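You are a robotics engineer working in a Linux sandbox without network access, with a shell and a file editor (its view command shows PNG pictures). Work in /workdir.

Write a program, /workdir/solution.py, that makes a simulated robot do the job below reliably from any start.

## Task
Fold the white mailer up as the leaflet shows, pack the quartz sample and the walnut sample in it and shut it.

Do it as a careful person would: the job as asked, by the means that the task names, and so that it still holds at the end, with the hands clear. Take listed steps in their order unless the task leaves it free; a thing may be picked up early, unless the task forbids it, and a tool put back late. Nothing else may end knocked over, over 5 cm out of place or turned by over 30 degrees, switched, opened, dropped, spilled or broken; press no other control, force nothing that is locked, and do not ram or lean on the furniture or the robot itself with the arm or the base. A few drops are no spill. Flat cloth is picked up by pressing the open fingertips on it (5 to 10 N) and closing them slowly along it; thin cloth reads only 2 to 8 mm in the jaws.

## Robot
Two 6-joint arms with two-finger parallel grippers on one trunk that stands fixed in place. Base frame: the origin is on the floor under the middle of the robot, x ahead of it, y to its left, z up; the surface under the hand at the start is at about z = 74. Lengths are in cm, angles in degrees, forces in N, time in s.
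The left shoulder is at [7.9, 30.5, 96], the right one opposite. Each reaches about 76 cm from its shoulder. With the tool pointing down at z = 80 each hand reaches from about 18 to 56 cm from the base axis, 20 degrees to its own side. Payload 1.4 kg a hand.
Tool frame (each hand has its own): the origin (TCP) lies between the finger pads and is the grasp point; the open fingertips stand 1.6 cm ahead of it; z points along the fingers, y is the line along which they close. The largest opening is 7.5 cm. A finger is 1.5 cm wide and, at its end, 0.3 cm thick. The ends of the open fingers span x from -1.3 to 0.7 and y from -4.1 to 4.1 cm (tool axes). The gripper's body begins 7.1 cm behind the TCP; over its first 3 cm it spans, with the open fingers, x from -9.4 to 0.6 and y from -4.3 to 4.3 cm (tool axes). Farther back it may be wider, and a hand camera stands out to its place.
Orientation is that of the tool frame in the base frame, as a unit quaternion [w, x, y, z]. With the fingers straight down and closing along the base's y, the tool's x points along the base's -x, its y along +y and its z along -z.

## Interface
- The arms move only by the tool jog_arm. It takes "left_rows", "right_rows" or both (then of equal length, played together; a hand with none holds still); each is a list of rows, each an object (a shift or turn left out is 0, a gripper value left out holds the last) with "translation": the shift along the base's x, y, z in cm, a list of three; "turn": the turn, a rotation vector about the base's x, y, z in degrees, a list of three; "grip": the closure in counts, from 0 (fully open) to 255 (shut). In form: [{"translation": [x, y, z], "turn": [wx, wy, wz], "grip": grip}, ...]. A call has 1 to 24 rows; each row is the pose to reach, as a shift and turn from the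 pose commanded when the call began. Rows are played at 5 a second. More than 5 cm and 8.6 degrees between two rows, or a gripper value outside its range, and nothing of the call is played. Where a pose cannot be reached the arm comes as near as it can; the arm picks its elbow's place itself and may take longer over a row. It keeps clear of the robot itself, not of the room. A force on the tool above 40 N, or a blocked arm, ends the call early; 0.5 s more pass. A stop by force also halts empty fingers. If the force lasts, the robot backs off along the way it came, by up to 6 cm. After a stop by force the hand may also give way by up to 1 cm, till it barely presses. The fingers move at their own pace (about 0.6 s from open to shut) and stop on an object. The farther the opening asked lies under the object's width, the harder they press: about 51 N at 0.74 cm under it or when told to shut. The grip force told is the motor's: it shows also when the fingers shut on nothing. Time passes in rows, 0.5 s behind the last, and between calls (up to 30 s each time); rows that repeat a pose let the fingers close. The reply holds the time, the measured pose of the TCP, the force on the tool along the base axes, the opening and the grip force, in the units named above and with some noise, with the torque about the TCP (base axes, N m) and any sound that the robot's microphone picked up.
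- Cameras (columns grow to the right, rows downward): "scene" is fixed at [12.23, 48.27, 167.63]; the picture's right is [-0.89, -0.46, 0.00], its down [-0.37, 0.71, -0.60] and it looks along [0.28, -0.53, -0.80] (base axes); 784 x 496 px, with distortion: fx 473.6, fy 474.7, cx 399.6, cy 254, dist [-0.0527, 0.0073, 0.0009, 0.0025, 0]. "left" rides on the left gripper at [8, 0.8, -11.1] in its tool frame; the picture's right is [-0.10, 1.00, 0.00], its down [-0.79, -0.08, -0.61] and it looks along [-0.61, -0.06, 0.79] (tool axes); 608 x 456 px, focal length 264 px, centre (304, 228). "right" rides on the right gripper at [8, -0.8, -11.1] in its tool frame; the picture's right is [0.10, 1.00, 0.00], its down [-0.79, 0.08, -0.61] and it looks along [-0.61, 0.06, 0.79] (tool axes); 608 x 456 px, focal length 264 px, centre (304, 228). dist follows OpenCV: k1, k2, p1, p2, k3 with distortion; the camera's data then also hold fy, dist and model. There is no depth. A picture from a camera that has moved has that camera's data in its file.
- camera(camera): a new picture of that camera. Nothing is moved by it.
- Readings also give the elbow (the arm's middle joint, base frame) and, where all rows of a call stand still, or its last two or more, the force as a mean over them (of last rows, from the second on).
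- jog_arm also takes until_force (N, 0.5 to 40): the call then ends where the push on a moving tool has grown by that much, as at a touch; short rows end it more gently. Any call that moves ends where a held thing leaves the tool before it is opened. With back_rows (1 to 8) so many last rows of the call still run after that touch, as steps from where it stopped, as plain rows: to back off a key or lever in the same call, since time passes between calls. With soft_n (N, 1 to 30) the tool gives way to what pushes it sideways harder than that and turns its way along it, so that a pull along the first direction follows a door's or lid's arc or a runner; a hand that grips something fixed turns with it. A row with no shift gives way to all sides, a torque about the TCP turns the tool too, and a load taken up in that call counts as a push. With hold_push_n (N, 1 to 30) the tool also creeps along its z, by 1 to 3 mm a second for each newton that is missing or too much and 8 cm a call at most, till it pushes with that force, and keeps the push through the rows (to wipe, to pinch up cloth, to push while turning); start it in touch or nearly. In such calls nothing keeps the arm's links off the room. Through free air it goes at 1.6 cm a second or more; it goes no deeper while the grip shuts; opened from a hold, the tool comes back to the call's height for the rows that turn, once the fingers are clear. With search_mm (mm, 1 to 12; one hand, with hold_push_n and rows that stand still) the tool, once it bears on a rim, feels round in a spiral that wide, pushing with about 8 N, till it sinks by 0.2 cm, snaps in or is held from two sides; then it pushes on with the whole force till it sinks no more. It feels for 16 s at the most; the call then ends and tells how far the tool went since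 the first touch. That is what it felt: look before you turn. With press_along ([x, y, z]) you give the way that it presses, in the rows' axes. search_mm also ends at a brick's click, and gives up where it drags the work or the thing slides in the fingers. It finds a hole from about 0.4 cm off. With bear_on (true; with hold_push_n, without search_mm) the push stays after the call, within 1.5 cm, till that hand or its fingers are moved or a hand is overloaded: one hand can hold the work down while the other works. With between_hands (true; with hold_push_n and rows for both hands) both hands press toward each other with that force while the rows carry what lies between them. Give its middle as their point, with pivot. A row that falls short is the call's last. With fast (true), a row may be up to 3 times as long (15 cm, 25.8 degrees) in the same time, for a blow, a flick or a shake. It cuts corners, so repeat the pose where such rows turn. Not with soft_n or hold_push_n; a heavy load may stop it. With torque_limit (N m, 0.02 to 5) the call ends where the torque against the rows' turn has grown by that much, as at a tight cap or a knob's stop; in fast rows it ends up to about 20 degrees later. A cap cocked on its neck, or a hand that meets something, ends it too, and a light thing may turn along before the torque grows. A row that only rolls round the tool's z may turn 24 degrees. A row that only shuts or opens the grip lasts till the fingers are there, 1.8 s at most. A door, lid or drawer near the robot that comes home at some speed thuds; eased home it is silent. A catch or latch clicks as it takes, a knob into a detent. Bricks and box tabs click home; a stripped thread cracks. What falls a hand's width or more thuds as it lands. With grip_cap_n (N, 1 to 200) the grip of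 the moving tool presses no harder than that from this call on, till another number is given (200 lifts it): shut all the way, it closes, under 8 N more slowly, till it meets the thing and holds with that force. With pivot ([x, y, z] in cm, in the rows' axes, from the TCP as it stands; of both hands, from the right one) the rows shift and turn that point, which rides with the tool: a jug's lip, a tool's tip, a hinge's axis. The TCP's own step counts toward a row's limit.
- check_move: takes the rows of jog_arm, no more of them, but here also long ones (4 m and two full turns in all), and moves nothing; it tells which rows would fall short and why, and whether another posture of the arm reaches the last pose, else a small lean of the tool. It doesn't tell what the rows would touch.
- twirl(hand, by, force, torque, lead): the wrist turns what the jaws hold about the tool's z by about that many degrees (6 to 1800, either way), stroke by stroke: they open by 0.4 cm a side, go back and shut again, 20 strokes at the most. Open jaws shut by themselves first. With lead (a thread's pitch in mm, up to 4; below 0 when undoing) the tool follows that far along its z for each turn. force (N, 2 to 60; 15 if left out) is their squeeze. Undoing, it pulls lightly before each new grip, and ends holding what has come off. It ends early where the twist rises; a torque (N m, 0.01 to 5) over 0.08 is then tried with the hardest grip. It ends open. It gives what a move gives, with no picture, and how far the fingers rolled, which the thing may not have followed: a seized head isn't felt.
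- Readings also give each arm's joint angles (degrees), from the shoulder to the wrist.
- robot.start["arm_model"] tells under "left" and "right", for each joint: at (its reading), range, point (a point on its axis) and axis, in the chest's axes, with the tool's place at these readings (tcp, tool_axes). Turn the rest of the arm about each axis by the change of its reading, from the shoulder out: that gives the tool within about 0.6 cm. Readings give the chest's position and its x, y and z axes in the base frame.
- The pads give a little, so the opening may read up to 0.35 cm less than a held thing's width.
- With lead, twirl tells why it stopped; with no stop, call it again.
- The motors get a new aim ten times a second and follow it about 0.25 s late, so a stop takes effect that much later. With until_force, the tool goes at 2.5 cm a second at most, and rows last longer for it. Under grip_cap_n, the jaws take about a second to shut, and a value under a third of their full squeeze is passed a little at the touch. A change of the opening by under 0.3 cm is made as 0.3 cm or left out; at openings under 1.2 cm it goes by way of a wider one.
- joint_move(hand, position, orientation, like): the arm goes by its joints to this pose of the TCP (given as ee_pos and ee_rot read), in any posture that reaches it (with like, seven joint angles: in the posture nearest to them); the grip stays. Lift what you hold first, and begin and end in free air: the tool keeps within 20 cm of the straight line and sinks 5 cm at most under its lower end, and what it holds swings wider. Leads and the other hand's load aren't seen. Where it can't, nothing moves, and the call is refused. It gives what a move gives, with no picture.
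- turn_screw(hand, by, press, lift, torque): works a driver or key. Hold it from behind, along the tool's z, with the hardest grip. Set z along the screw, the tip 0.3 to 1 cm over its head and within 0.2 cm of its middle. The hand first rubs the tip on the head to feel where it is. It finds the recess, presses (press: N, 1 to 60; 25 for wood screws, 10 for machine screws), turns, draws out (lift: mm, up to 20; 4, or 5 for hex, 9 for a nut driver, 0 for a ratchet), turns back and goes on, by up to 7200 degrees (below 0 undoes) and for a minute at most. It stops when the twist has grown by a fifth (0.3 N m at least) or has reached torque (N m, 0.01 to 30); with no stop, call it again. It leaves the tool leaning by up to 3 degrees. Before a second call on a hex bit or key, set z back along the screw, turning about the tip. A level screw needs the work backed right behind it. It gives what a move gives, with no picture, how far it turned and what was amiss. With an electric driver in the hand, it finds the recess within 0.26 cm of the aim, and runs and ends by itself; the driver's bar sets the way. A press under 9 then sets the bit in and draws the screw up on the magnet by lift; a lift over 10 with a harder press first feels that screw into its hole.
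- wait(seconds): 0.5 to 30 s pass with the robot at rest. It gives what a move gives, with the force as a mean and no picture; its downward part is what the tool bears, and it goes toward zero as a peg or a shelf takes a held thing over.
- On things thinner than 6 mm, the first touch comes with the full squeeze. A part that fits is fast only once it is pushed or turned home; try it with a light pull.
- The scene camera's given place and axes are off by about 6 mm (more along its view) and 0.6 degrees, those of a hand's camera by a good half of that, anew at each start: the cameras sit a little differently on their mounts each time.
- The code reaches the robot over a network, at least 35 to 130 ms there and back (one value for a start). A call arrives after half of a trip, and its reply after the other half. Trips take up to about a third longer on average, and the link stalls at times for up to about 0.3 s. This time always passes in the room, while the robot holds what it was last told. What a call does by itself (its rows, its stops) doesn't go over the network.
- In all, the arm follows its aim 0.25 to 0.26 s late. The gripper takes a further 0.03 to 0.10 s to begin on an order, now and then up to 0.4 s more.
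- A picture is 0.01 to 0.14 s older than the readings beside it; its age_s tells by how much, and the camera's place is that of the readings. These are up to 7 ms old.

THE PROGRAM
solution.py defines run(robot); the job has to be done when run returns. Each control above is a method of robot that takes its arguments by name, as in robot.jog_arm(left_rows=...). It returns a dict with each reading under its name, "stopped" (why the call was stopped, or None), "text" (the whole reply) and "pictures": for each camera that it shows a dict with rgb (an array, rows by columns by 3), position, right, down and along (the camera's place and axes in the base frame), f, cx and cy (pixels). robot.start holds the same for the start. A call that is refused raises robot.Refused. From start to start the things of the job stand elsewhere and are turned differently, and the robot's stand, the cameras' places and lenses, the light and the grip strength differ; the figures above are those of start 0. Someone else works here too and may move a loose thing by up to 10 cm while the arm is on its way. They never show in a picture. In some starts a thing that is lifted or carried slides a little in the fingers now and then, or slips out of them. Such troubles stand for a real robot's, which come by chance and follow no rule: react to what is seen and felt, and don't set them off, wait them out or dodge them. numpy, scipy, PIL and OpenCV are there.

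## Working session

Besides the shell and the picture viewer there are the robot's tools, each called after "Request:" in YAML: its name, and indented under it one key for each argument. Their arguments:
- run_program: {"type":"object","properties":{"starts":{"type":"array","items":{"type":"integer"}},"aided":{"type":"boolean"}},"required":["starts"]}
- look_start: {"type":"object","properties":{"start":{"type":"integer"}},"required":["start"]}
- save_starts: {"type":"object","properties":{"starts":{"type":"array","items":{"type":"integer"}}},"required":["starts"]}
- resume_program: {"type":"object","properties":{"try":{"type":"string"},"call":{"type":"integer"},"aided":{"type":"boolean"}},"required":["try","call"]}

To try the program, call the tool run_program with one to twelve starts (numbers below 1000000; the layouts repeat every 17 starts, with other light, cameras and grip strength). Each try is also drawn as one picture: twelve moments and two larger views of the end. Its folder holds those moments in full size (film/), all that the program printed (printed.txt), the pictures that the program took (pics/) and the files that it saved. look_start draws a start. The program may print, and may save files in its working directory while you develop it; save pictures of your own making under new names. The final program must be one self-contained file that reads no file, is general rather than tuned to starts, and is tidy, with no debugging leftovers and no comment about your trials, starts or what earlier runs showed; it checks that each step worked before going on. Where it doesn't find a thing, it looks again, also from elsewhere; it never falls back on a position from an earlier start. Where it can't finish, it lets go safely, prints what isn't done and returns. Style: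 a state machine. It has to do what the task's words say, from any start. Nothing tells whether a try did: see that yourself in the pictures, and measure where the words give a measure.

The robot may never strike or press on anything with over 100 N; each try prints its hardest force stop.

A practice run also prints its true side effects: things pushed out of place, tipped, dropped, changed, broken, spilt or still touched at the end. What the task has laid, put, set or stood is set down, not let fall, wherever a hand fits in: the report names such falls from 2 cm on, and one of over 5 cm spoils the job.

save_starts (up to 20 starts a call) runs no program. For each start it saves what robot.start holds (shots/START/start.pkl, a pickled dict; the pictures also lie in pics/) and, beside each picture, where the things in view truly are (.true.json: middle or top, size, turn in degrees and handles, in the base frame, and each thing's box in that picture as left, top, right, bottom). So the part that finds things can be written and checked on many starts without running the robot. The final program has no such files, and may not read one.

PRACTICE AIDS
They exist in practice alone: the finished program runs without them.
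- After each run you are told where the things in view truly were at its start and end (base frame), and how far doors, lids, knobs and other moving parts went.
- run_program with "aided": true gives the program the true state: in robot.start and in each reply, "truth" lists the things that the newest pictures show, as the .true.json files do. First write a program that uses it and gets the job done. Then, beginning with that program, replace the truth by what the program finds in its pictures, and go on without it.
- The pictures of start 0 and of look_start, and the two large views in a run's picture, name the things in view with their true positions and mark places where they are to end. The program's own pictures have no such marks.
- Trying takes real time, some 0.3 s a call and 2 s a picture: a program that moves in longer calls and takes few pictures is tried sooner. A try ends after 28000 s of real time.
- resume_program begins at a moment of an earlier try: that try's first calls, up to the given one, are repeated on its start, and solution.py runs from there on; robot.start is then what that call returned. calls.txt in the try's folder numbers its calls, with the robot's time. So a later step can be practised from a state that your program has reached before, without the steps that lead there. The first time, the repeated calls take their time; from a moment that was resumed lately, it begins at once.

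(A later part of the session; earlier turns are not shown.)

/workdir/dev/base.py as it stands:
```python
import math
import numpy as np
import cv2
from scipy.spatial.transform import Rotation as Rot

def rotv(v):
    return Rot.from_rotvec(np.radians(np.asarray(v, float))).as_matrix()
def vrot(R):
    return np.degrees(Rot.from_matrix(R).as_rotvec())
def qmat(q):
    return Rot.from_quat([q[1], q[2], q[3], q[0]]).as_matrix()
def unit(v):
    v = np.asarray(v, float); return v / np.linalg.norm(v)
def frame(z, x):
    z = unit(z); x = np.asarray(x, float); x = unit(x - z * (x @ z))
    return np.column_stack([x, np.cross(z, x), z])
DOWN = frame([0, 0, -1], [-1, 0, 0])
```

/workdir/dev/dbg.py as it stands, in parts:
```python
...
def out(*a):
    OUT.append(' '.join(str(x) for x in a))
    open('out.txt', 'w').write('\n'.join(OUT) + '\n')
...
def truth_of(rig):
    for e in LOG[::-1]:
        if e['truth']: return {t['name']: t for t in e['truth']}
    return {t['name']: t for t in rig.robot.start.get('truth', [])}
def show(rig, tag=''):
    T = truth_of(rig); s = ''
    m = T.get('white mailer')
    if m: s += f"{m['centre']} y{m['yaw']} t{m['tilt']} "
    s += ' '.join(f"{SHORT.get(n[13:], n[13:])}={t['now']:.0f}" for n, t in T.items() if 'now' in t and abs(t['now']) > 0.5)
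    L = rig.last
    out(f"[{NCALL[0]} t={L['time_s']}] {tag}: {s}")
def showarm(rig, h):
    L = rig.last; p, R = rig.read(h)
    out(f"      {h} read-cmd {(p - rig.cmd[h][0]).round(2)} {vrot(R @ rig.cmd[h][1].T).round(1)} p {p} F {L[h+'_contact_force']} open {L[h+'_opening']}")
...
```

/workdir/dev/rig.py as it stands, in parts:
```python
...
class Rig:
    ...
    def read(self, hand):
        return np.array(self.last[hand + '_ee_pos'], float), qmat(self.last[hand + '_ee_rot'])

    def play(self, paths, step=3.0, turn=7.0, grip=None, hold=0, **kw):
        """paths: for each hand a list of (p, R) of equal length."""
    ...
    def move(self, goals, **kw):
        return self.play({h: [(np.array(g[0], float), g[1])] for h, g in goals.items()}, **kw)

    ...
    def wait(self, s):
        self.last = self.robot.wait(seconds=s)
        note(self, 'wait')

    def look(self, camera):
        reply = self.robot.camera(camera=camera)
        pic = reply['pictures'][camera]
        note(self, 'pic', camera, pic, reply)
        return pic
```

Request:
run_program:
  starts: [15]
  aided: true

```text
start 15: the program ran to its end; ended at 38 s after 34 calls; force stops 0; side effects: sample mailer is still touched; picture: runs/005_start15/film.png
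truly, at the start (base frame, cm): white mailer middle [44.5, -3.3, 74.1], turned -92.0 degrees; quartz sample middle [50.2, 36.2, 74.9], turned -170.0 degrees; white mailer inside top [44.9, -3.3, 74.3], turned -92.0 degrees; walnut sample middle [46.2, -32.1, 74.9], turned -80.0 degrees; white mailer right inner wall middle [43.6, -23.2, 74.1], turned to 0.0 degrees (shut 90.0, open 0.0); white mailer left inner wall middle [45.3, 16.6, 74.1], turned to 0.0 degrees (shut 90.0, open 0.0); white mailer right wall top middle [43.8, -19.7, 74.1], turned to 0.0 degrees (shut 90.0, open 0.0); white mailer right front ear middle [35.3, -14.9, 74.1], turned to -0.0 degrees (shut 90.0, open 0.0)
truly, at the end (base frame, cm): white mailer middle [44.8, -3.4, 74.1], turned -91.0 degrees; quartz sample middle [50.2, 36.2, 74.9], turned -170.0 degrees; white mailer inside top [45.2, -3.4, 74.3], turned -91.0 degrees; walnut sample middle [46.2, -32.1, 74.9], turned -80.0 degrees; white mailer front wall middle [36.1, -3.2, 74.1], turned to 0.0 degrees (shut 90.0, open 0.0); white mailer left outer wall middle [45.1, 9.6, 74.2], turned to 0.0 degrees (shut 90.0, open 0.0); white mailer right front ear middle [35.9, -15.2, 74.2], turned to 0.0 degrees (shut 90.0, open 0.0); white mailer back wall middle [53.7, -3.6, 74.1], turned to -0.0 degrees (shut 90.0, open 0.0); white mailer left front ear middle [36.4, 8.8, 74.2], turned to 0.0 degrees (shut 90.0, open 0.0); white mailer left back ear middle [53.8, 8.4, 74.2], turned to 0.0 degrees (shut 90.0, open 0.0); white mailer left wall top middle [45.2, 13.1, 74.2], turned to -0.0 degrees (shut 90.0, open 0.0); white mailer right outer wall middle [44.6, -16.4, 74.2], turned to 0.0 degrees (shut 90.0, open 0.0); white mailer left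 inner wall middle [45.3, 16.5, 74.2], turned to -0.0 degrees (shut 90.0, open 0.0); white mailer right back ear middle [53.2, -15.6, 74.2], turned to 0.0 degrees (shut 90.0, open 0.0); white mailer lid middle [62.3, -3.8, 74.1], turned to 0.0 degrees (shut 90.0, open 0.0); white mailer left lid wing middle [62.6, 7.3, 74.2], turned to 0.0 degrees (shut 90.0, open 0.0)
truly, parts that move: white mailer right inner wall turns from 90 (shut) to 0 (open) degrees: 0 at the start, 0 to 0 on the way, -0 at the end; white mailer left inner wall turns from 90 (shut) to 0 (open) degrees: 0 at the start, 0 to 0 on the way, -0 at the end; white mailer right wall top turns from 90 (shut) to 0 (open) degrees: 0 at the start, 0 to 0 on the way, -0 at the end; white mailer right front ear turns from 90 (shut) to 0 (open) degrees: -0 at the start, -0 to -0 on the way, 0 at the end; white mailer front wall turns from 90 (shut) to 0 (open) degrees: 0 at the start, 0 to 0.1 on the way, 0 at the end; white mailer left outer wall turns from 90 (shut) to 0 (open) degrees: -0 at the start, -0 to -0 on the way, 0 at the end; white mailer back wall turns from 90 (shut) to 0 (open) degrees: -0 at the start, -0 to -0 on the way, -0 at the end; white mailer left front ear turns from 90 (shut) to 0 (open) degrees: -0 at the start, -0 to -0 on the way, 0 at the end
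```

```bash
cd /workdir; cut -c1-200 runs/005_start15/out.txt
```

```text
      left read-cmd [-0.15 -0.05  1.03] [-0.4  0.5  0.1] p [43.71  0.51 75.87] F [-3.5, 5.1, 18.9] open 7.5
TILT 20 -0.2
      right read-cmd [-0.01 -0.05  0.21] [-0.1 -0.3  0. ] p [31.85 -5.76 76.33] F [-0.8, 0.6, 1.2] open 2.55
      right read-cmd [-0.52 -0.12  0.05] [ 0.1  0.9 -0.2] p [33.04 -5.9  76.17] F [-5.5, -0.2, 6.8] open 2.55
[6 t=11.0] : [44.5, -3.3, 74.1] y-92.0 t0 
      right read-cmd [-0.37 -0.09 -0.21] [ 0.1  0.8 -0.2] p [33.19 -5.87 76.61] F [0.1, 1.1, -1.7] open 2.55
[8 t=12.6] : [44.5, -3.3, 74.1] y-92.0 t0 
      right read-cmd [-0.14  0.13 -0.16] [ 0.5  0.3 -0.1] p [33.52 -5.66 77.36] F [-0.5, -0.8, -0.4] open 2.55
[10 t=14.2] : [44.5, -3.3, 74.1] y-92.0 t0 
TILT 35 -0.3
      right read-cmd [-0.14 -0.12  0.22] [-0.3  0.3  0.1] p [31.16 -5.81 76.41] F [-5.1, -2.6, 8.3] open 2.55
      right read-cmd [-0.3  -0.25  0.21] [-0.7  0.5  0.2] p [32.7  -6.01 76.4 ] F [-4.6, -0.7, 7.4] open 2.55
[14 t=18.8] : [44.7, -3.4, 74.1] y-92.0 t0 
      right read-cmd [-0.18 -0.14 -0.11] [-0.3  0.3  0.2] p [32.82 -5.9  76.88] F [0.2, 0.9, -1.4] open 2.55
[16 t=20.3] : [44.7, -3.4, 74.1] y-92.0 t0 
      right read-cmd [-0.05  0.08 -0.13] [0.1 0.1 0.1] p [33.05 -5.68 77.56] F [-0.6, 0.6, -1.2] open 2.55
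[18 t=22.0] : [44.7, -3.4, 74.1] y-92.0 t0 
TILT 50 -0.3
   ! 20 None {'right hand out of reach, approached as far as the arm can': "row 3 (row 3: the arm would meet the robot's body; short by 0.8 cm and 0.0 degrees)"}
      right read-cmd [0. 0. 0.] [0. 0. 0.] p [30.29 -5.69 77.56] F [-0.2, -0.4, 1.1] open 2.55
      right read-cmd [-0.14 -0.19  0.34] [-1.2 -0.5 -0.1] p [32.27 -5.93 76.55] F [-8.6, -0.6, 8.2] open 2.55
[22 t=26.7] : [44.8, -3.4, 74.1] y-91.0 t0 
      right read-cmd [ 0.01 -0.16 -0.14] [-0.7  0.1 -0.2] p [32.42 -5.9  76.87] F [-0.1, 1.4, -1.3] open 2.55
[24 t=28.3] : [44.8, -3.4, 74.1] y-91.0 t0 
      right read-cmd [ 0.08  0.07 -0.15] [ 0.1 -0.3 -0.3] p [32.59 -5.67 77.56] F [-1.3, 0.1, -1.4] open 2.55
[26 t=29.9] : [44.8, -3.4, 74.1] y-91.0 t0 
TILT 50 -0.7
   ! 28 None {'right hand out of reach, approached as far as the arm can': "row 2 (row 2: the arm would meet the robot's body; short by 0.4 cm and 0.0 degrees)"}
      right read-cmd [0. 0. 0.] [0. 0. 0.] p [30.41 -5.62 77.57] F [-1.0, -1.4, 2.7] open 2.55
   ! 29 None {'right hand out of reach, approached as far as the arm can': "row 1 (row 1: the arm would meet the robot's body; short by 0.3 cm and 0.0 degrees)"}
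      right read-cmd [0. 0. 0.] [0. 0. 0.] p [30.5  -5.61 77.52] F [-0.6, -1.3, 1.4] open 2.55
[30 t=32.9] : [44.8, -3.4, 74.1] y-91.0 t0 
      right read-cmd [ 0.06 -0.2   0.13] [-0.5 -0.5 -0.5] p [32.47 -5.94 77.14] F [-1.1, -1.3, 0.7] open 2.55
[32 t=35.8] : [44.8, -3.4, 74.1] y-91.0 t0 
      right read-cmd [ 0.06 -0.07 -0.04] [-0.2 -0.6 -0.4] p [32.57 -5.81 77.67] F [0.2, 0.6, -2.3] open 2.55
[34 t=37.4] : [44.8, -3.4, 74.1] y-91.0 t0 
```

```bash
cd /workdir; cat > dev/aid.py <<'EOF'

C = np.array([44.5,-3.3,74.0]); RB = rotv([0,0,-92.3])
ERR = {'right': (np.array([0.45,-0.4,-0.28]), rotv([-0.2,0.4,1.3])), 'left': (np.array([0.8,0.2,-0.8]), rotv([2,-2,-1.8]))}
def tip(h, p, z, x, at=(-0.3,0,1.6)):
    R = RB @ frame(z, x); P = C + RB @ np.array(p, float) - R @ np.array(at)
    return P - ERR[h][0], ERR[h][1].T @ R
def lean(dx, dy): return [math.tan(math.radians(dx)), math.tan(math.radians(dy)), -1]
def sync(g):
    global C, RB
    T = truth_of(g)
    if 'white mailer' in T:
        m = T['white mailer']; C = np.array(m['centre'][:2]+[74.0])
EOF
cat > dev/e3.py <<'EOF'
def main(g):
    zl, xl = lean(-30, 0), [1,0,0]
    g.move({'right': tip('right',[3,0,4],zl,xl), 'left': tip('left',[-25,0,5],lean(20,0),[0,-1,0])}, grip={'left':0,'right':0})
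    g.move({'right': tip('right',[3,0,-1.8],zl,xl)}, step=1, hold=2); showarm(g,'right')
    V = [('pad',8,0,[0,-1,0],0.8,0.4),('pad',8,0,[0,-1,0],1.6,0.4),('pad',25,0,[0,-1,0],1.2,1.5),('pad',65,0,[0,-1,0],1.0,0.4),('shut',25,255,[0,-1,0],1.2,0.4),
         ('slant',60,255,[-1,0,1],1.2,0.4)]
    for name,tilt,grip,xr,depth,step in V:
        zr = lean(tilt,0)
        if name=='slant': zr=lean(45,0); xr=[-1,0,0]
        R = frame(zr,xr); op = 7.5*(1-grip/255); sgn = -np.sign(R[2,1]); at = (-0.3, sgn*(op/2+0.3), 1.6) if name!='slant' else (0.3,0,1.6)
        T = lambda x,z: tip('left',[x,0,z],zr,xr,at)
        out('VAR',name,tilt,depth)
        g.move({'left': T(-25,2)},grip={'left':grip})
        g.play({'left': [T(-24.5,-0.5)]}, step=0.7,hold=1); showarm(g,'left')
        g.play({'left': [T(-23.3+depth,-0.5)]}, step=0.4); showarm(g,'left'); g.look('left'); show(g)
        g.play({'left': [T(-23.3+depth,1.0)]}, step=step); showarm(g,'left'); g.look('left'); show(g); sync(g)
        g.move({'left': T(-25,2)})
EOF
cat dev/base.py dev/kin.py dev/rig.py dev/dbg.py dev/aid.py dev/e3.py > solution.py
```

```text
(no output)
```

Request:
run_program:
  starts: [15]
  aided: true

```text
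start 15: the program ran to its end; ended at 54 s after 44 calls; force stops 0; side effects: sample mailer is still touched; picture: runs/006_start15/film.png
truly, at the start (base frame, cm): white mailer middle [44.5, -3.3, 74.1], turned -92.0 degrees; quartz sample middle [50.2, 36.2, 74.9], turned -170.0 degrees; white mailer inside top [44.9, -3.3, 74.3], turned -92.0 degrees; walnut sample middle [46.2, -32.1, 74.9], turned -80.0 degrees; white mailer right inner wall middle [43.6, -23.2, 74.1], turned to 0.0 degrees (shut 90.0, open 0.0); white mailer left inner wall middle [45.3, 16.6, 74.1], turned to 0.0 degrees (shut 90.0, open 0.0); white mailer right wall top middle [43.8, -19.7, 74.1], turned to 0.0 degrees (shut 90.0, open 0.0); white mailer right front ear middle [35.3, -14.9, 74.1], turned to -0.0 degrees (shut 90.0, open 0.0)
truly, at the end (base frame, cm): white mailer middle [44.5, -3.2, 74.1], turned -92.0 degrees; quartz sample middle [50.2, 36.2, 74.9], turned -170.0 degrees; white mailer inside top [44.9, -3.2, 74.3], turned -92.0 degrees; walnut sample middle [46.2, -32.1, 74.9], turned -80.0 degrees; white mailer left inner wall middle [45.4, 16.7, 74.2], turned to 0.0 degrees (shut 90.0, open 0.0); white mailer right outer wall middle [44.0, -16.2, 74.1], turned to 0.0 degrees (shut 90.0, open 0.0); white mailer front wall middle [35.8, -2.8, 74.1], turned to 0.0 degrees (shut 90.0, open 0.0); white mailer left wall top middle [45.2, 13.3, 74.2], turned to -0.0 degrees (shut 90.0, open 0.0); white mailer back wall middle [53.3, -3.6, 74.1], turned to 0.0 degrees (shut 90.0, open 0.0); white mailer right front ear middle [35.4, -14.8, 74.2], turned to 0.0 degrees (shut 90.0, open 0.0); white mailer right back ear middle [52.7, -15.5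, 74.1], turned to 0.0 degrees (shut 90.0, open 0.0); white mailer left outer wall middle [45.1, 9.8, 74.2], turned to 0.0 degrees (shut 90.0, open 0.0); white mailer left front ear middle [36.4, 9.2, 74.2], turned to -0.0 degrees (shut 90.0, open 0.0); white mailer right inner wall middle [43.7, -23.1, 74.2], turned to -0.0 degrees (shut 90.0, open 0.0); white mailer left back ear middle [53.7, 8.4, 74.2], turned to 0.0 degrees (shut 90.0, open 0.0); white mailer lid middle [62.0, -3.9, 74.2], turned to -0.0 degrees (shut 90.0, open 0.0)
truly, parts that move: white mailer right inner wall turns from 90 (shut) to 0 (open) degrees: 0 at the start, 0 to 0 on the way, -0 at the end; white mailer left inner wall turns from 90 (shut) to 0 (open) degrees: 0 at the start, 0 to 2.3 on the way, 0 at the end; white mailer right wall top turns from 90 (shut) to 0 (open) degrees: 0 at the start, 0 to 0 on the way, -0 at the end; white mailer right front ear turns from 90 (shut) to 0 (open) degrees: -0 at the start, -0 to -0 on the way, 0 at the end; white mailer right outer wall turns from 90 (shut) to 0 (open) degrees: -0 at the start, -0 to -0 on the way, 0 at the end; white mailer front wall turns from 90 (shut) to 0 (open) degrees: 0 at the start, 0 to 0 on the way, 0 at the end; white mailer back wall turns from 90 (shut) to 0 (open) degrees: -0 at the start, -0 to -0 on the way, 0 at the end; white mailer left wall top turns from 90 (shut) to 0 (open) degrees: 0 at the start, -0.1 to 2.7 on the way, -0 at the end
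```

```bash
cd /workdir; cut -c1-200 runs/006_start15/out.txt
```

```text
      right read-cmd [-0.38 -0.06  1.46] [ 0.4  1.7 -0.1] p [43.51 -7.02 75.18] F [-9.1, -9.6, 34.5] open 7.5
VAR pad 8 0.8
      left read-cmd [-0.03  0.04  0.29] [-0.4 -0.1 -0.2] p [44.2  17.25 76.74] F [-0.9, 1.2, 0.6] open 7.5
      left read-cmd [-0.03 -0.02  0.11] [-0.4 -0.2 -0.2] p [44.12 15.19 76.56] F [-3.5, 2.3, 1.0] open 7.5
[6 t=10.7] : [44.5, -3.3, 74.1] y-92.0 t0 
      left read-cmd [-0.03 -0.03 -0.15] [-0.3  0.1 -0.2] p [44.12 15.18 77.8 ] F [-0.2, 0.4, -1.2] open 7.5
[8 t=12.3] : [44.5, -3.2, 74.1] y-92.0 t0 
VAR pad 8 1.6
      left read-cmd [-0.06  0.    0.16] [-0.3  0.1 -0.2] p [44.17 17.31 76.61] F [-2.2, 1.0, 0.0] open 7.5
      left read-cmd [0.02 0.09 0.06] [-0.1 -0.2 -0.3] p [44.14 14.6  76.51] F [-1.0, 0.9, 0.2] open 7.5
[13 t=18.0] : [44.5, -3.2, 74.1] y-92.0 t0 
      left read-cmd [-0.01  0.11 -0.25] [ 0.1  0.1 -0.2] p [44.11 14.62 77.7 ] F [0.9, 0.1, -0.7] open 7.5
[15 t=19.6] : [44.5, -3.2, 74.1] y-92.0 t0 
VAR pad 25 1.2
      left read-cmd [0.01 0.13 0.11] [ 0.5 -0.  -0.3] p [44.27 18.23 77.57] F [0.6, 0.7, 0.3] open 7.5
      left read-cmd [-0.04  0.85 -0.25] [ 2.4 -0.3 -0.7] p [44.13 16.55 77.21] F [-2.6, 4.4, 1.2] open 7.5
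[20 t=25.6] : [44.5, -3.2, 74.1] y-92.0 t0 
      left read-cmd [ 0.    0.82 -0.61] [ 2.5 -0.4 -0.8] p [44.17 16.52 78.35] F [0.8, 3.5, -2.3] open 7.5
[22 t=26.6] : [44.5, -3.2, 74.1] y-92.0 t0 li=2 lt=2 lo=3
VAR pad 65 1.0
      left read-cmd [0.01 0.09 0.18] [ 0.3  0.1 -0.1] p [44.38 20.92 78.83] F [-3.6, 0.3, 3.8] open 7.5
      left read-cmd [-0.05  0.02  0.22] [-0.7  0.9  0.2] p [44.23 18.65 78.87] F [2.3, 3.8, 0.6] open 7.47
[27 t=33.5] : [44.5, -3.2, 74.1] y-92.0 t0 li=1 lt=1 lo=3
      left read-cmd [ 0.08 -0.05 -0.15] [-0.4  0.1  0. ] p [44.36 18.58 80.  ] F [-0.4, -0.3, -1.6] open 7.5
[29 t=35.1] : [44.5, -3.2, 74.1] y-92.0 t0 li=2 lt=3 lo=6
VAR shut 25 1.2
      left read-cmd [0.01 0.02 0.15] [-0.4  0.1 -0.3] p [44.41 21.52 76.03] F [-2.4, 0.4, 1.3] open 0.0
      left read-cmd [ 0.05  1.09 -0.15] [ 2.2 -0.5 -0.6] p [44.35 20.19 75.73] F [5.0, 6.7, 3.4] open 0.0
[34 t=41.4] : [44.5, -3.2, 74.1] y-92.0 t0 
      left read-cmd [ 0.09  1.07 -0.56] [ 2.8 -0.5 -0.7] p [44.39 20.17 76.82] F [0.8, 5.6, -1.2] open 0.0
[36 t=43.0] : [44.5, -3.2, 74.1] y-92.0 t0 li=2 lt=2 lo=2
VAR slant 60 1.2
      left read-cmd [-0.01  0.18  0.05] [ 0.6 -0.4 -0.1] p [44.71 22.18 75.69] F [0.1, 1.9, 4.1] open 0.0
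      left read-cmd [0.17 0.88 0.05] [ 2.  -0.2  0.4] p [44.79 20.48 75.69] F [1.3, 8.5, 8.0] open 0.0
[41 t=51.1] : [44.5, -3.2, 74.1] y-92.0 t0 
      left read-cmd [ 0.03  0.21 -0.22] [ 0.8 -0.4 -0.1] p [44.65 19.81 76.92] F [1.2, 0.9, -0.3] open 0.0
[43 t=52.7] : [44.5, -3.2, 74.1] y-92.0 t0 
```

```bash
cd /workdir
cat > dev/e3.py <<'EOF'
def main(g):
    zl, xl = lean(30, 0), [-1,0,0]
    zr, xr = lean(0,28), [1,0,0]
    g.move({'left': tip('left',[-3,6,4],zl,xl), 'right': tip('right',[3,-15,5],zr,xr)}, grip={'left':0,'right':255})
    g.move({'left': tip('left',[-3,6,-1.5],zl,xl)}, step=1, hold=2); showarm(g,'left')
    R = frame(zr,xr); sgn = -np.sign(R[2,1]); at = (-0.3, sgn*0.3, 1.6)
    T = lambda y,z: tip('right',[1,y,z],zr,xr,at)
    T = lambda y,z: tip('right',[2.5,y,z],zr,xr,at)
    A = lambda a,r: T(-5.66-r*math.cos(math.radians(a)), r*math.sin(math.radians(a)))
    g.move({'right': T(-13.5,2)})
    g.play({'right': [T(-13.3,-0.5)]}, step=0.7); showarm(g,'right')
    g.play({'right': [T(-11.0,-0.5)]}, step=0.4); showarm(g,'right'); g.look('right'); show(g)
    g.play({'right': [T(-11.0,1.2)]}, step=0.4); showarm(g,'right'); g.look('right'); show(g)
    if truth_of(g)['white mailer front wall']['now'] < 3: return
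    g.play({'right': [A(25,5.3)]}, step=0.6); showarm(g,'right'); g.look('right'); show(g)
    g.play({'right': [A(35,5.3)]}, step=0.6); showarm(g,'right'); g.look('right'); show(g)
    a0=35
    for amax in (60,90,120,150):
        g.play({'right':[A(a,5.0) for a in np.linspace(a0,amax,7)]},step=1.5,hold=1); g.look('right'); show(g,'at %d'%amax); showarm(g,'right')
        a0 = amax*0.25-5
        g.play({'right':[A(a,5.0) for a in np.linspace(amax,a0,7)]},step=1.5,hold=1); g.look('right'); show(g,'released to %d'%a0)
        g.wait(5); g.look('right'); show(g)
    for i in range(3):
        g.wait(20); g.look('right'); show(g)
    g.look('left'); g.look('scene')
EOF
cat dev/base.py dev/kin.py dev/rig.py dev/dbg.py dev/aid.py dev/e3.py > solution.py
```

```text
(no output)
```

Request:
run_program:
  starts: [15]
  aided: true

```text
start 15: the program ran to its end; ended at 13 s after 8 calls; force stops 0; side effects: sample mailer is still touched; sample mailer back is still touched; picture: runs/007_start15/film.png
truly, at the start (base frame, cm): white mailer middle [44.5, -3.3, 74.1], turned -92.0 degrees; quartz sample middle [50.2, 36.2, 74.9], turned -170.0 degrees; white mailer inside top [44.9, -3.3, 74.3], turned -92.0 degrees; walnut sample middle [46.2, -32.1, 74.9], turned -80.0 degrees; white mailer right inner wall middle [43.6, -23.2, 74.1], turned to 0.0 degrees (shut 90.0, open 0.0); white mailer left inner wall middle [45.3, 16.6, 74.1], turned to 0.0 degrees (shut 90.0, open 0.0); white mailer right wall top middle [43.8, -19.7, 74.1], turned to 0.0 degrees (shut 90.0, open 0.0); white mailer right front ear middle [35.3, -14.9, 74.1], turned to -0.0 degrees (shut 90.0, open 0.0)
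truly, at the end (base frame, cm): white mailer middle [44.6, -3.3, 74.1], turned -92.0 degrees; quartz sample middle [50.2, 36.2, 74.9], turned -170.0 degrees; white mailer inside top [45.0, -3.4, 74.3], turned -92.0 degrees; white mailer front wall middle [35.8, -3.0, 74.2], turned to -0.0 degrees (shut 90.0, open 0.0); white mailer back wall middle [53.4, -3.7, 74.1], turned to -0.0 degrees (shut 90.0, open 0.0); white mailer left back ear middle [53.7, 8.3, 74.2], turned to 0.0 degrees (shut 90.0, open 0.0); white mailer right front ear middle [35.5, -15.0, 74.2], turned to 0.0 degrees (shut 90.0, open 0.0); white mailer left outer wall middle [45.1, 9.6, 74.2], turned to 0.0 degrees (shut 90.0, open 0.0); white mailer lid middle [62.0, -4.0, 74.1], turned to 0.0 degrees (shut 90.0, open 0.0); white mailer left wall top middle [45.2, 13.1, 74.2], turned to -0.0 degrees (shut 90.0, open 0.0); white mailer left lid wing middle [62.5, 7.0, 74.2], turned to 0.0 degrees (shut 90.0, open 0.0); white mailer left front ear middle [36.4, 9.0, 74.2], turned to 0.0 degrees (shut 90.0, open 0.0); white mailer right outer wall middle [44.1, -16.3, 74.2], turned to 0.0 degrees (shut 90.0, open 0.0); white mailer right back ear middle [52.8, -15.7, 74.2], turned to 0.0 degrees (shut 90.0, open 0.0); white mailer left inner wall middle [45.3, 16.6, 74.2], turned to -0.0 degrees (shut 90.0, open 0.0); white mailer right wall top middle [43.9, -19.8, 74.2], turned to -0.0 degrees (shut 90.0, open 0.0)
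truly, parts that move: white mailer right inner wall turns from 90 (shut) to 0 (open) degrees: 0 at the start, 0 to 0 on the way, 0 at the end; white mailer left inner wall turns from 90 (shut) to 0 (open) degrees: 0 at the start, 0 to 0 on the way, -0 at the end; white mailer right wall top turns from 90 (shut) to 0 (open) degrees: 0 at the start, 0 to 0 on the way, -0 at the end; white mailer right front ear turns from 90 (shut) to 0 (open) degrees: -0 at the start, -0 to -0 on the way, 0 at the end; white mailer back wall turns from 90 (shut) to 0 (open) degrees: -0 at the start, -0 to -0 on the way, -0 at the end; white mailer front wall turns from 90 (shut) to 0 (open) degrees: 0 at the start, 0 to 0 on the way, -0 at the end; white mailer left back ear turns from 90 (shut) to 0 (open) degrees: 0 at the start, 0 to 0 on the way, 0 at the end; white mailer left outer wall turns from 90 (shut) to 0 (open) degrees: -0 at the start, -0 to -0 on the way, 0 at the end
```

```bash
cd /workdir; cut -c1-200 runs/007_start15/out.txt
```

```text
      left read-cmd [-0.15 -0.01  1.29] [-0.3  0.7  0.4] p [49.71  0.31 75.83] F [-6.2, 4.8, 19.0] open 7.47
      right read-cmd [-0.   -0.05  0.34] [-0.2 -0.2 -0.2] p [30.16 -5.19 75.67] F [-3.0, -1.2, 7.6] open 0.0
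      right read-cmd [-1.89 -0.22  0.25] [-0.7  4.3  0.2] p [30.57 -5.46 75.58] F [-21.5, 3.7, 31.4] open 0.0
[6 t=11.0] : [44.5, -3.3, 74.1] y-92.0 t0 
      right read-cmd [-0.27 -0.08 -0.24] [ 0.1  0.9 -0.1] p [32.19 -5.32 76.79] F [-0.1, 0.8, -1.1] open 0.0
[8 t=12.8] : [44.6, -3.3, 74.1] y-92.0 t0 
```

```bash
cd /workdir
cat >> dev/aid.py <<'EOF'
def aim(az, tilt):
    a, t = math.radians(az), math.radians(tilt)
    return np.array([math.cos(a)*math.sin(t), math.sin(a)*math.sin(t), -math.cos(t)])
def side(az, s): a = math.radians(az); return s*np.array([math.sin(a), -math.cos(a), 0])
EOF
cat > dev/e3.py <<'EOF'
def main(g):
    zl, xl = lean(30, 0), [-1,0,0]
    zr, xr = aim(135,58), side(135,1)
    g.move({'left': tip('left',[-3,6,4],zl,xl), 'right': tip('right',[7,-15,5],zr,xr)}, grip={'left':0,'right':170})
    g.move({'left': tip('left',[-3,6,-1.2],zl,xl)}, step=1, hold=2); showarm(g,'left')
    R = frame(zr,xr); sgn = -np.sign(R[2,1]); at = (-0.3, sgn*(1.27+0.3), 1.6)
    T = lambda x,y,z: tip('right',[x,y,z],zr,xr,at)
    g.play({'right': [T(7,-14,-0.4)]}, step=0.7); showarm(g,'right')
    g.play({'right': [T(4,-11.0,-0.4)]}, step=0.5); showarm(g,'right'); g.look('right'); show(g)
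    g.play({'right': [T(4,-10.5,1.0)]}, step=0.4); showarm(g,'right'); g.look('right'); show(g)
    if truth_of(g)['white mailer front wall']['now'] < 3: return
    g.play({'right': [T(4,-10.0,2.0)]}, step=0.6); showarm(g,'right'); g.look('right'); show(g)
    g.play({'right': [T(4,-9.5,3.0)]}, step=0.6); showarm(g,'right'); g.look('right'); show(g)
    g.play({'right': [T(4,-10,3.0),T(5,-14,3.0)]}, step=1); showarm(g,'right'); g.look('right'); show(g,'released')
    g.play({'right': [T(5,-14,0.3)]}, step=1, grip={'right':255}); g.look('right'); show(g,'released')
    at = (-0.3, 0, 1.6)
    def A(a,r):
        return tip('right',[3,-5.66-r*math.cos(math.radians(a)), r*math.sin(math.radians(a))],aim(125,55),side(125,1),at)
    g.play({'right': [A(4,8),A(4,5)]}, step=1); g.look('right'); show(g)
    a0=4
    for amax in (60,90,120,150):
        g.play({'right':[A(a,5.0) for a in np.linspace(a0,amax,7)]},step=1.5,hold=1); g.look('right'); show(g,'at %d'%amax); showarm(g,'right')
        a0 = 5
        g.play({'right':[A(a,5.0) for a in np.linspace(amax,a0,7)]},step=1.5,hold=1); g.look('right'); show(g,'released to %d'%a0)
        g.wait(5); g.look('right'); show(g)
    for i in range(2):
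        g.wait(20); g.look('right'); show(g)
    g.look('left'); g.look('scene')
EOF
cat dev/base.py dev/kin.py dev/rig.py dev/dbg.py dev/aid.py dev/e3.py > solution.py
```

```text
(no output)
```

Request:
run_program:
  starts: [15]
  aided: true

```text
start 15: the program ran to its end; ended at 14 s after 7 calls; force stops 0; side effects: sample mailer is still touched; sample mailer back is still touched; picture: runs/008_start15/film.png
truly, at the start (base frame, cm): white mailer middle [44.5, -3.3, 74.1], turned -92.0 degrees; quartz sample middle [50.2, 36.2, 74.9], turned -170.0 degrees; white mailer inside top [44.9, -3.3, 74.3], turned -92.0 degrees; walnut sample middle [46.2, -32.1, 74.9], turned -80.0 degrees; white mailer right inner wall middle [43.6, -23.2, 74.1], turned to 0.0 degrees (shut 90.0, open 0.0); white mailer left inner wall middle [45.3, 16.6, 74.1], turned to 0.0 degrees (shut 90.0, open 0.0); white mailer right wall top middle [43.8, -19.7, 74.1], turned to 0.0 degrees (shut 90.0, open 0.0); white mailer right front ear middle [35.3, -14.9, 74.1], turned to -0.0 degrees (shut 90.0, open 0.0)
truly, at the end (base frame, cm): white mailer middle [44.7, -3.8, 74.1], turned -93.0 degrees; quartz sample middle [50.2, 36.2, 74.9], turned -170.0 degrees; white mailer inside top [45.1, -3.8, 74.3], turned -93.0 degrees; white mailer back wall middle [53.5, -4.2, 74.1], turned to -0.0 degrees (shut 90.0, open 0.0); white mailer left back ear middle [54.0, 7.8, 74.2], turned to 0.0 degrees (shut 90.0, open 0.0); white mailer right front ear middle [35.5, -15.3, 74.2], turned to 0.0 degrees (shut 90.0, open 0.0); white mailer left outer wall middle [45.4, 9.2, 74.2], turned to 0.0 degrees (shut 90.0, open 0.0); white mailer front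 wall middle [36.0, -3.3, 74.2], turned to 0.0 degrees (shut 90.0, open 0.0); white mailer left wall top middle [45.5, 12.7, 74.2], turned to 0.0 degrees (shut 90.0, open 0.0); white mailer lid middle [62.2, -4.6, 74.1], turned to 0.0 degrees (shut 90.0, open 0.0); white mailer left lid wing middle [62.7, 6.4, 74.2], turned to 0.0 degrees (shut 90.0, open 0.0); white mailer right outer wall middle [44.1, -16.8, 74.2], turned to 0.1 degrees (shut 90.0, open 0.0); white mailer left front ear middle [36.7, 8.6, 74.2], turned to 0.0 degrees (shut 90.0, open 0.0); white mailer left inner wall middle [45.7, 16.1, 74.2], turned to 0.0 degrees (shut 90.0, open 0.0); white mailer right wall top middle [43.9, -20.2, 74.2], turned to 0.0 degrees (shut 90.0, open 0.0); white mailer right inner wall middle [43.8, -23.7, 74.2], turned to 0.0 degrees (shut 90.0, open 0.0)
truly, parts that move: white mailer right inner wall turns from 90 (shut) to 0 (open) degrees: 0 at the start, 0 to 0 on the way, 0 at the end; white mailer left inner wall turns from 90 (shut) to 0 (open) degrees: 0 at the start, 0 to 0 on the way, 0 at the end; white mailer right wall top turns from 90 (shut) to 0 (open) degrees: 0 at the start, 0 to 0 on the way, 0 at the end; white mailer right front ear turns from 90 (shut) to 0 (open) degrees: -0 at the start, -0 to -0 on the way, 0 at the end; white mailer left outer wall turns from 90 (shut) to 0 (open) degrees: -0 at the start, -0 to -0 on the way, 0 at the end; white mailer left wall top turns from 90 (shut) to 0 (open) degrees: 0 at the start, 0 to 0 on the way, 0 at the end; white mailer left back ear turns from 90 (shut) to 0 (open) degrees: 0 at the start, 0 to 0 on the way, 0 at the end; white mailer left front ear turns from 90 (shut) to 0 (open) degrees: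 -0 at the start, -0 to -0 on the way, 0 at the end
WARN unreachable right -4.2 [ 28.  -10.4  80.1]
WARN unreachable right -15.2 [29.6 -9.9 76.1]
WARN unreachable right -0.4 [32.7 -7.  76.1]
```

```bash
cd /workdir; cut -c1-200 runs/008_start15/out.txt
```

```text
   ! 1 None {'right hand out of reach, approached as far as the arm can': 'row 17 (row 17: joint 3 at its end (1 is at the shoulder); short by 2.0 cm and 7.0 degrees)'}
      left read-cmd [0.09 0.72 0.98] [0.7 0.7 1.4] p [49.95  1.04 75.82] F [-6.0, 8.0, 20.0] open 7.5
   ! 3 None {'right hand out of reach, approached as far as the arm can': 'row 2 (row 2: joint 3 at its end (1 is at the shoulder); short by 0.7 cm and 2.0 degrees)'}
      right read-cmd [0. 0. 0.] [0. 0. 0.] p [ 27.78 -16.92  84.21] F [0.5, -1.1, 1.0] open 2.55
   ! 4 None {'right hand out of reach, approached as far as the arm can': "row 19 (row 19: the arm would meet the robot's body; short by 0.6 cm and 1.0 degrees)"}
      right read-cmd [0. 0. 0.] [0. 0. 0.] p [ 31.01 -10.7   78.94] F [-1.0, 1.3, 3.5] open 2.55
[5 t=13.1] : [44.7, -3.8, 74.1] y-93.0 t0 
   ! 6 None {'right hand out of reach, approached as far as the arm can': "row 1 (row 1: the arm would meet the robot's body; short by 0.3 cm and 1.0 degrees)"}
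      right read-cmd [0. 0. 0.] [0. 0. 0.] p [ 31.01 -10.71  78.91] F [-0.8, 0.6, 2.5] open 2.55
[7 t=14.1] : [44.7, -3.8, 74.1] y-93.0 t0 
```

```bash
cd /workdir; cat > dev/e3.py <<'EOF'
def main(g):
    zl, xl = lean(30, 0), [-1,0,0]
    zr, xr = lean(0,25), [1,0,0]
    g.move({'left': tip('left',[-3,6,4],zl,xl), 'right': tip('right',[3,-13,5],zr,xr)}, grip={'left':0,'right':170})
    g.move({'left': tip('left',[-3,6,-1.2],zl,xl)}, step=1, hold=2); showarm(g,'left')
    R = frame(zr,xr); sgn = -np.sign(R[2,1]); at = (-0.3, sgn*(1.27+0.3), 1.6)
    T = lambda y,z: tip('right',[2.5,y,z],zr,xr,at)
    A = lambda a,r: T(-5.66-r*math.cos(math.radians(a)), r*math.sin(math.radians(a)))
    g.play({'right': [T(-12.4,1),T(-12.4,-0.4)]}, step=0.7); showarm(g,'right')
    g.play({'right': [T(-10.4,-0.1)]}, step=0.4); showarm(g,'right'); g.look('right'); show(g)
    g.play({'right': [T(-10.4,1.5)]}, step=0.4); showarm(g,'right'); g.look('right'); show(g)
    if truth_of(g)['white mailer front wall']['now'] < 3: return
    g.play({'right': [A(25,5.0)]}, step=0.6); showarm(g,'right'); g.look('right'); show(g)
    g.play({'right': [A(35,5.0)]}, step=0.6); showarm(g,'right'); g.look('right'); show(g)
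    g.play({'right': [A(45,5.0)]}, step=0.6); showarm(g,'right'); g.look('right'); show(g)
    g.play({'right': [A(30,9.0)]}, step=1); g.look('right'); show(g,'free')
    g.grip({'right':255}); at=(-0.3,0,1.6); zr=lean(0,40)
    a0=4
    g.play({'right':[A(4,8),A(4,5.5)]}); g.look('right'); show(g,'')
    for amax in (70,90,120,150):
        g.play({'right':[A(a,5.0) for a in np.linspace(a0,amax,7)]},step=1.5,hold=1); g.look('right'); show(g,'at %d'%amax); showarm(g,'right')
        g.play({'right':[A(a,5.0) for a in np.linspace(amax,a0,7)]},step=1.5,hold=1); g.look('right'); show(g,'released to %d'%a0)
        g.wait(5); g.look('right'); show(g)
    for i in range(2):
        g.wait(20); g.look('right'); show(g)
    g.look('left'); g.look('scene')
EOF
cat dev/base.py dev/kin.py dev/rig.py dev/dbg.py dev/aid.py dev/e3.py > solution.py
```

```text
(no output)
```

Request:
run_program:
  starts: [15]
  aided: true

```text
start 15: the program ran to its end; ended at 13 s after 7 calls; force stops 0; side effects: sample mailer is still touched; sample mailer back is still touched; picture: runs/009_start15/film.png
truly, at the start (base frame, cm): white mailer middle [44.5, -3.3, 74.1], turned -92.0 degrees; quartz sample middle [50.2, 36.2, 74.9], turned -170.0 degrees; white mailer inside top [44.9, -3.3, 74.3], turned -92.0 degrees; walnut sample middle [46.2, -32.1, 74.9], turned -80.0 degrees; white mailer right inner wall middle [43.6, -23.2, 74.1], turned to 0.0 degrees (shut 90.0, open 0.0); white mailer left inner wall middle [45.3, 16.6, 74.1], turned to 0.0 degrees (shut 90.0, open 0.0); white mailer right wall top middle [43.8, -19.7, 74.1], turned to 0.0 degrees (shut 90.0, open 0.0); white mailer right front ear middle [35.3, -14.9, 74.1], turned to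 -0.0 degrees (shut 90.0, open 0.0)
truly, at the end (base frame, cm): white mailer middle [44.8, -3.4, 74.1], turned -91.0 degrees; quartz sample middle [50.2, 36.2, 74.9], turned -170.0 degrees; white mailer inside top [45.2, -3.4, 74.3], turned -91.0 degrees; white mailer front wall middle [36.0, -3.2, 74.2], turned to 1.3 degrees (shut 90.0, open 0.0); white mailer back wall middle [53.6, -3.6, 74.1], turned to -0.0 degrees (shut 90.0, open 0.0); white mailer left back ear middle [53.7, 8.4, 74.2], turned to 0.0 degrees (shut 90.0, open 0.0); white mailer right front ear middle [35.8, -15.2, 74.2], turned to 0.0 degrees (shut 90.0, open 0.0); white mailer left outer wall middle [45.1, 9.6, 74.2], turned to 0.0 degrees (shut 90.0, open 0.0); white mailer lid middle [62.2, -3.8, 74.2], turned to 0.0 degrees (shut 90.0, open 0.0); white mailer left wall top middle [45.2, 13.1, 74.2], turned to -0.0 degrees (shut 90.0, open 0.0); white mailer left lid wing middle [62.5, 7.2, 74.2], turned to 0.0 degrees (shut 90.0, open 0.0); white mailer left front ear middle [36.4, 8.8, 74.2], turned to 0.0 degrees (shut 90.0, open 0.0); white mailer right outer wall middle [44.5, -16.4, 74.2], turned to 0.0 degrees (shut 90.0, open 0.0); white mailer right back ear middle [53.2, -15.6, 74.2], turned to 0.0 degrees (shut 90.0, open 0.0); white mailer left inner wall middle [45.3, 16.5, 74.2], turned to -0.0 degrees (shut 90.0, open 0.0); white mailer right wall top middle [44.4, -19.9, 74.2], turned to -0.0 degrees (shut 90.0, open 0.0)
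truly, parts that move: white mailer right inner wall turns from 90 (shut) to 0 (open) degrees: 0 at the start, 0 to 0 on the way, -0 at the end; white mailer left inner wall turns from 90 (shut) to 0 (open) degrees: 0 at the start, 0 to 0 on the way, -0 at the end; white mailer right wall top turns from 90 (shut) to 0 (open) degrees: 0 at the start, 0 to 0 on the way, -0 at the end; white mailer right front ear turns from 90 (shut) to 0 (open) degrees: -0 at the start, -0 to -0 on the way, 0 at the end; white mailer back wall turns from 90 (shut) to 0 (open) degrees: -0 at the start, -0 to -0 on the way, -0 at the end; white mailer front wall turns from 90 (shut) to 0 (open) degrees: 0 at the start, 0 to 1.3 on the way, 1.3 at the end; white mailer left back ear turns from 90 (shut) to 0 (open) degrees: 0 at the start, 0 to 0 on the way, 0 at the end; white mailer left outer wall turns from 90 (shut) to 0 (open) degrees: -0 at the start, -0 to -0 on the way, 0 at the end
```

```bash
cd /workdir; cut -c1-200 runs/009_start15/out.txt
```

```text
      left read-cmd [-0.13 -0.05  1.06] [-0.6  0.4  0.3] p [49.73  0.27 75.9 ] F [-5.1, 4.4, 15.2] open 7.5
      right read-cmd [0.02 0.02 0.3 ] [-0.3 -0.4 -0.3] p [32.31 -5.21 76.29] F [-1.0, 0.6, 7.2] open 2.55
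      right read-cmd [-1.04 -0.21 -0.04] [-0.6  2.2 -0.2] p [33.25 -5.52 76.25] F [-6.9, -1.0, 8.1] open 2.58
[5 t=10.8] : [44.7, -3.4, 74.1] y-92.0 t0 
      right read-cmd [-0.26 -0.02 -0.19] [-0.1  0.5 -0.2] p [34.03 -5.33 77.7 ] F [0.0, 0.3, -1.7] open 2.55
[7 t=12.4] : [44.8, -3.4, 74.1] y-91.0 t0 F=1
```

```bash
cd /workdir; python3 - <<'EOF'
s=open('dev/e3.py').read()
a=s.index("    g.move({'left': tip('left',[-3,6,4]"); b=s.index("    R = frame(zr,xr)")
s=s[:a]+"    global C; C=np.array([44.8,-3.4,74.0])\n"+s[b:]
s=s.replace("zr, xr = lean(0,25)","zr, xr = lean(0,38)").replace("[T(-12.4,1),T(-12.4,-0.4)]","[T(-12.6,1.5),T(-12.6,-0.25)]").replace("T(-10.4,-0.1)","T(-10.4,-0.2)")
open('dev/e3.py','w').write(s)
EOF
cat dev/base.py dev/kin.py dev/rig.py dev/dbg.py dev/aid.py dev/e3.py > solution.py
```

```text
(no output)
```

Request:
resume_program:
  try: "009_start15"
  call: 6
  aided: true

```text
start 15: the program ran to its end; ended at 18 s after 5 calls; force stops 0; side effects: sample mailer is still touched; picture: runs/010_start15/film.png
truly, at the start (base frame, cm): white mailer middle [44.5, -3.3, 74.1], turned -92.0 degrees; quartz sample middle [50.2, 36.2, 74.9], turned -170.0 degrees; white mailer inside top [44.9, -3.3, 74.3], turned -92.0 degrees; walnut sample middle [46.2, -32.1, 74.9], turned -80.0 degrees; white mailer right inner wall middle [43.6, -23.2, 74.1], turned to 0.0 degrees (shut 90.0, open 0.0); white mailer left inner wall middle [45.3, 16.6, 74.1], turned to 0.0 degrees (shut 90.0, open 0.0); white mailer right wall top middle [43.8, -19.7, 74.1], turned to 0.0 degrees (shut 90.0, open 0.0); white mailer right front ear middle [35.3, -14.9, 74.1], turned to -0.0 degrees (shut 90.0, open 0.0)
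truly, at the end (base frame, cm): white mailer middle [45.8, -3.8, 74.1], turned -87.0 degrees; quartz sample middle [50.2, 36.2, 74.9], turned -170.0 degrees; white mailer inside top [46.2, -3.8, 74.3], turned -87.0 degrees; white mailer front wall middle [37.0, -4.2, 74.2], turned to 0.1 degrees (shut 90.0, open 0.0); white mailer back wall middle [54.6, -3.3, 74.1], turned to -0.0 degrees (shut 90.0, open 0.0); white mailer left back ear middle [53.8, 8.7, 74.2], turned to 0.0 degrees (shut 90.0, open 0.0); white mailer left outer wall middle [45.1, 9.2, 74.2], turned to 0.0 degrees (shut 90.0, open 0.0); white mailer right front ear middle [37.8, -16.2, 74.2], turned to 0.0 degrees (shut 90.0, open 0.0); white mailer lid middle [63.2, -2.9, 74.1], turned to 0.0 degrees (shut 90.0, open 0.0); white mailer left front ear middle [36.5, 7.8, 74.2], turned to 0.0 degrees (shut 90.0, open 0.0); white mailer left wall top middle [44.9, 12.7, 74.2], turned to -0.0 degrees (shut 90.0, open 0.0); white mailer left lid wing middle [62.7, 8.1, 74.2], turned to 0.0 degrees (shut 90.0, open 0.0); white mailer right back ear middle [55.1, -15.3, 74.2], turned to 0.0 degrees (shut 90.0, open 0.0); white mailer right outer wall middle [46.5, -16.8, 74.1], turned to 0.0 degrees (shut 90.0, open 0.0); white mailer left inner wall middle [44.8, 16.1, 74.2], turned to -0.0 degrees (shut 90.0, open 0.0); white mailer right lid wing middle [63.8, -13.9, 74.2], turned to 0.0 degrees (shut 90.0, open 0.0)
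truly, parts that move: white mailer right inner wall turns from 90 (shut) to 0 (open) degrees: 0 at the start, 0 to 0 on the way, 0 at the end; white mailer left inner wall turns from 90 (shut) to 0 (open) degrees: 0 at the start, 0 to 0 on the way, -0 at the end; white mailer right wall top turns from 90 (shut) to 0 (open) degrees: 0 at the start, 0 to 0 on the way, 0 at the end; white mailer right front ear turns from 90 (shut) to 0 (open) degrees: -0 at the start, -0 to -0 on the way, 0 at the end; white mailer back wall turns from 90 (shut) to 0 (open) degrees: -0 at the start, -0 to -0 on the way, -0 at the end; white mailer front wall turns from 90 (shut) to 0 (open) degrees: 0 at the start, 0 to 1.3 on the way, 0.1 at the end; white mailer left back ear turns from 90 (shut) to 0 (open) degrees: 0 at the start, 0 to 0 on the way, 0 at the end; white mailer left outer wall turns from 90 (shut) to 0 (open) degrees: -0 at the start, -0 to -0 on the way, 0 at the end
```

```bash
cd /workdir; cut -c1-200 $(ls -d runs/* | tail -1)/out.txt
```

```text
      right read-cmd [0.23 0.05 0.23] [-0.  -0.   0.3] p [32.13 -5.25 76.49] F [0.4, -0.6, 3.3] open 2.55
      right read-cmd [-0.26 -0.36  0.17] [-0.8  0.7  0.1] p [33.84 -5.75 76.48] F [-5.0, -1.2, 3.7] open 2.55
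[3 t=16.3] : [45.8, -3.8, 74.1] y-87.0 t0 
      right read-cmd [0.22 0.16 0.04] [ 0.5 -0.   0.2] p [34.32 -5.23 78.05] F [0.5, 2.8, -2.0] open 2.55
[5 t=18.1] : [45.8, -3.8, 74.1] y-87.0 t0 
```

```bash
cd /workdir; sed -i 's/{t\[.now.\]:.0f}/{t["now"]:.1f}/; s/abs(t\[.now.\]) > 0.5/abs(t["now"]) > 0.15/' dev/dbg.py; sed -i "s/t\[\"now\"\]:.1f/t['now']:.1f/" dev/dbg.py
cat > dev/e3.py <<'EOF'
def main(g):
    zl, xl = lean(-30, 0), [1,0,0]
    g.move({'right': tip('right',[5,0,4],zl,xl), 'left': tip('left',[-25,0,5],lean(20,0),[0,-1,0])}, grip={'left':170,'right':0})
    g.move({'right': tip('right',[5,0,-1.2],zl,xl)}, step=1, hold=2); showarm(g,'right')
    xr=[0,-1,0]; op=2.55
    def T(x,z,tilt,y=0):
        zr=lean(tilt,0); R=frame(zr,xr); sgn=-np.sign(R[2,1])
        return tip('left',[x,y,z],zr,xr,(-0.3, sgn*(op/2+0.3), 1.6))
    def ang(n): return truth_of(g)['white mailer '+n]['now']
    for name,x0,y,tilts in (('left front ear',-14.8,-8.5,(70,)),('left inner wall',-23,0,(70,60))):
      for tilt in tilts:
        out('VAR',name,tilt)
        g.move({'left': T(x0-2,2,tilt,y)})
        g.play({'left': [T(x0-1.5,-0.6,tilt,y)]}, step=0.7,hold=1); showarm(g,'left')
        g.play({'left': [T(x0+1.0,-0.6,tilt,y)]}, step=0.4); showarm(g,'left'); g.look('left'); show(g)
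        g.play({'left': [T(x0+1.0,1.0,tilt,y)]}, step=1.5); showarm(g,'left'); g.look('left'); show(g)
        if ang(name)>1 and x0<-20: break
        g.move({'left': T(x0-2,2,tilt,y)}); g.look('left'); show(g,'free')
    else:
        g.move({'left': T(-24,2,25)}); g.move({'left': T(-24,-0.5,25)},step=0.7); g.move({'left': T(-22,-0.5,25)},step=0.4); g.move({'left': T(-22,1,25)},step=1.5); g.look('left'); show(g,'friction')
        g.move({'left': T(-25,1,25)}); g.look('left'); show(g,'free')
        g.move({'left': T(-25,-0.5,65)}); g.move({'left': T(-22,-0.5,65)},step=0.4); g.look('left'); show(g,'scoop')
    g.move({'left': T(-20,0.3,70)},step=1); g.look('left'); show(g,'in')
    g.move({'left': T(-15,0.5,70)},step=1,grip={'left':255}); op=0; g.look('left'); show(g,'deep')
    A = lambda a,r: T(-9.85-r*math.cos(math.radians(a)), r*math.sin(math.radians(a)),70)
    for amax in (30,60,90,120,150):
        g.play({'left':[A(a,5.0) for a in np.linspace(10,amax,7)]},step=1.5,hold=1); g.look('left'); show(g,'at %d'%amax); showarm(g,'left')
        g.play({'left':[A(a,5.0) for a in np.linspace(amax,6,7)]},step=1.5,hold=1); g.look('left'); show(g,'released')
        g.wait(5); g.look('left'); show(g)
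    for i in range(2):
        g.wait(20); g.look('left'); show(g)
    g.look('scene')
EOF
cat dev/base.py dev/kin.py dev/rig.py dev/dbg.py dev/aid.py dev/e3.py > solution.py
```

```text
(no output)
```

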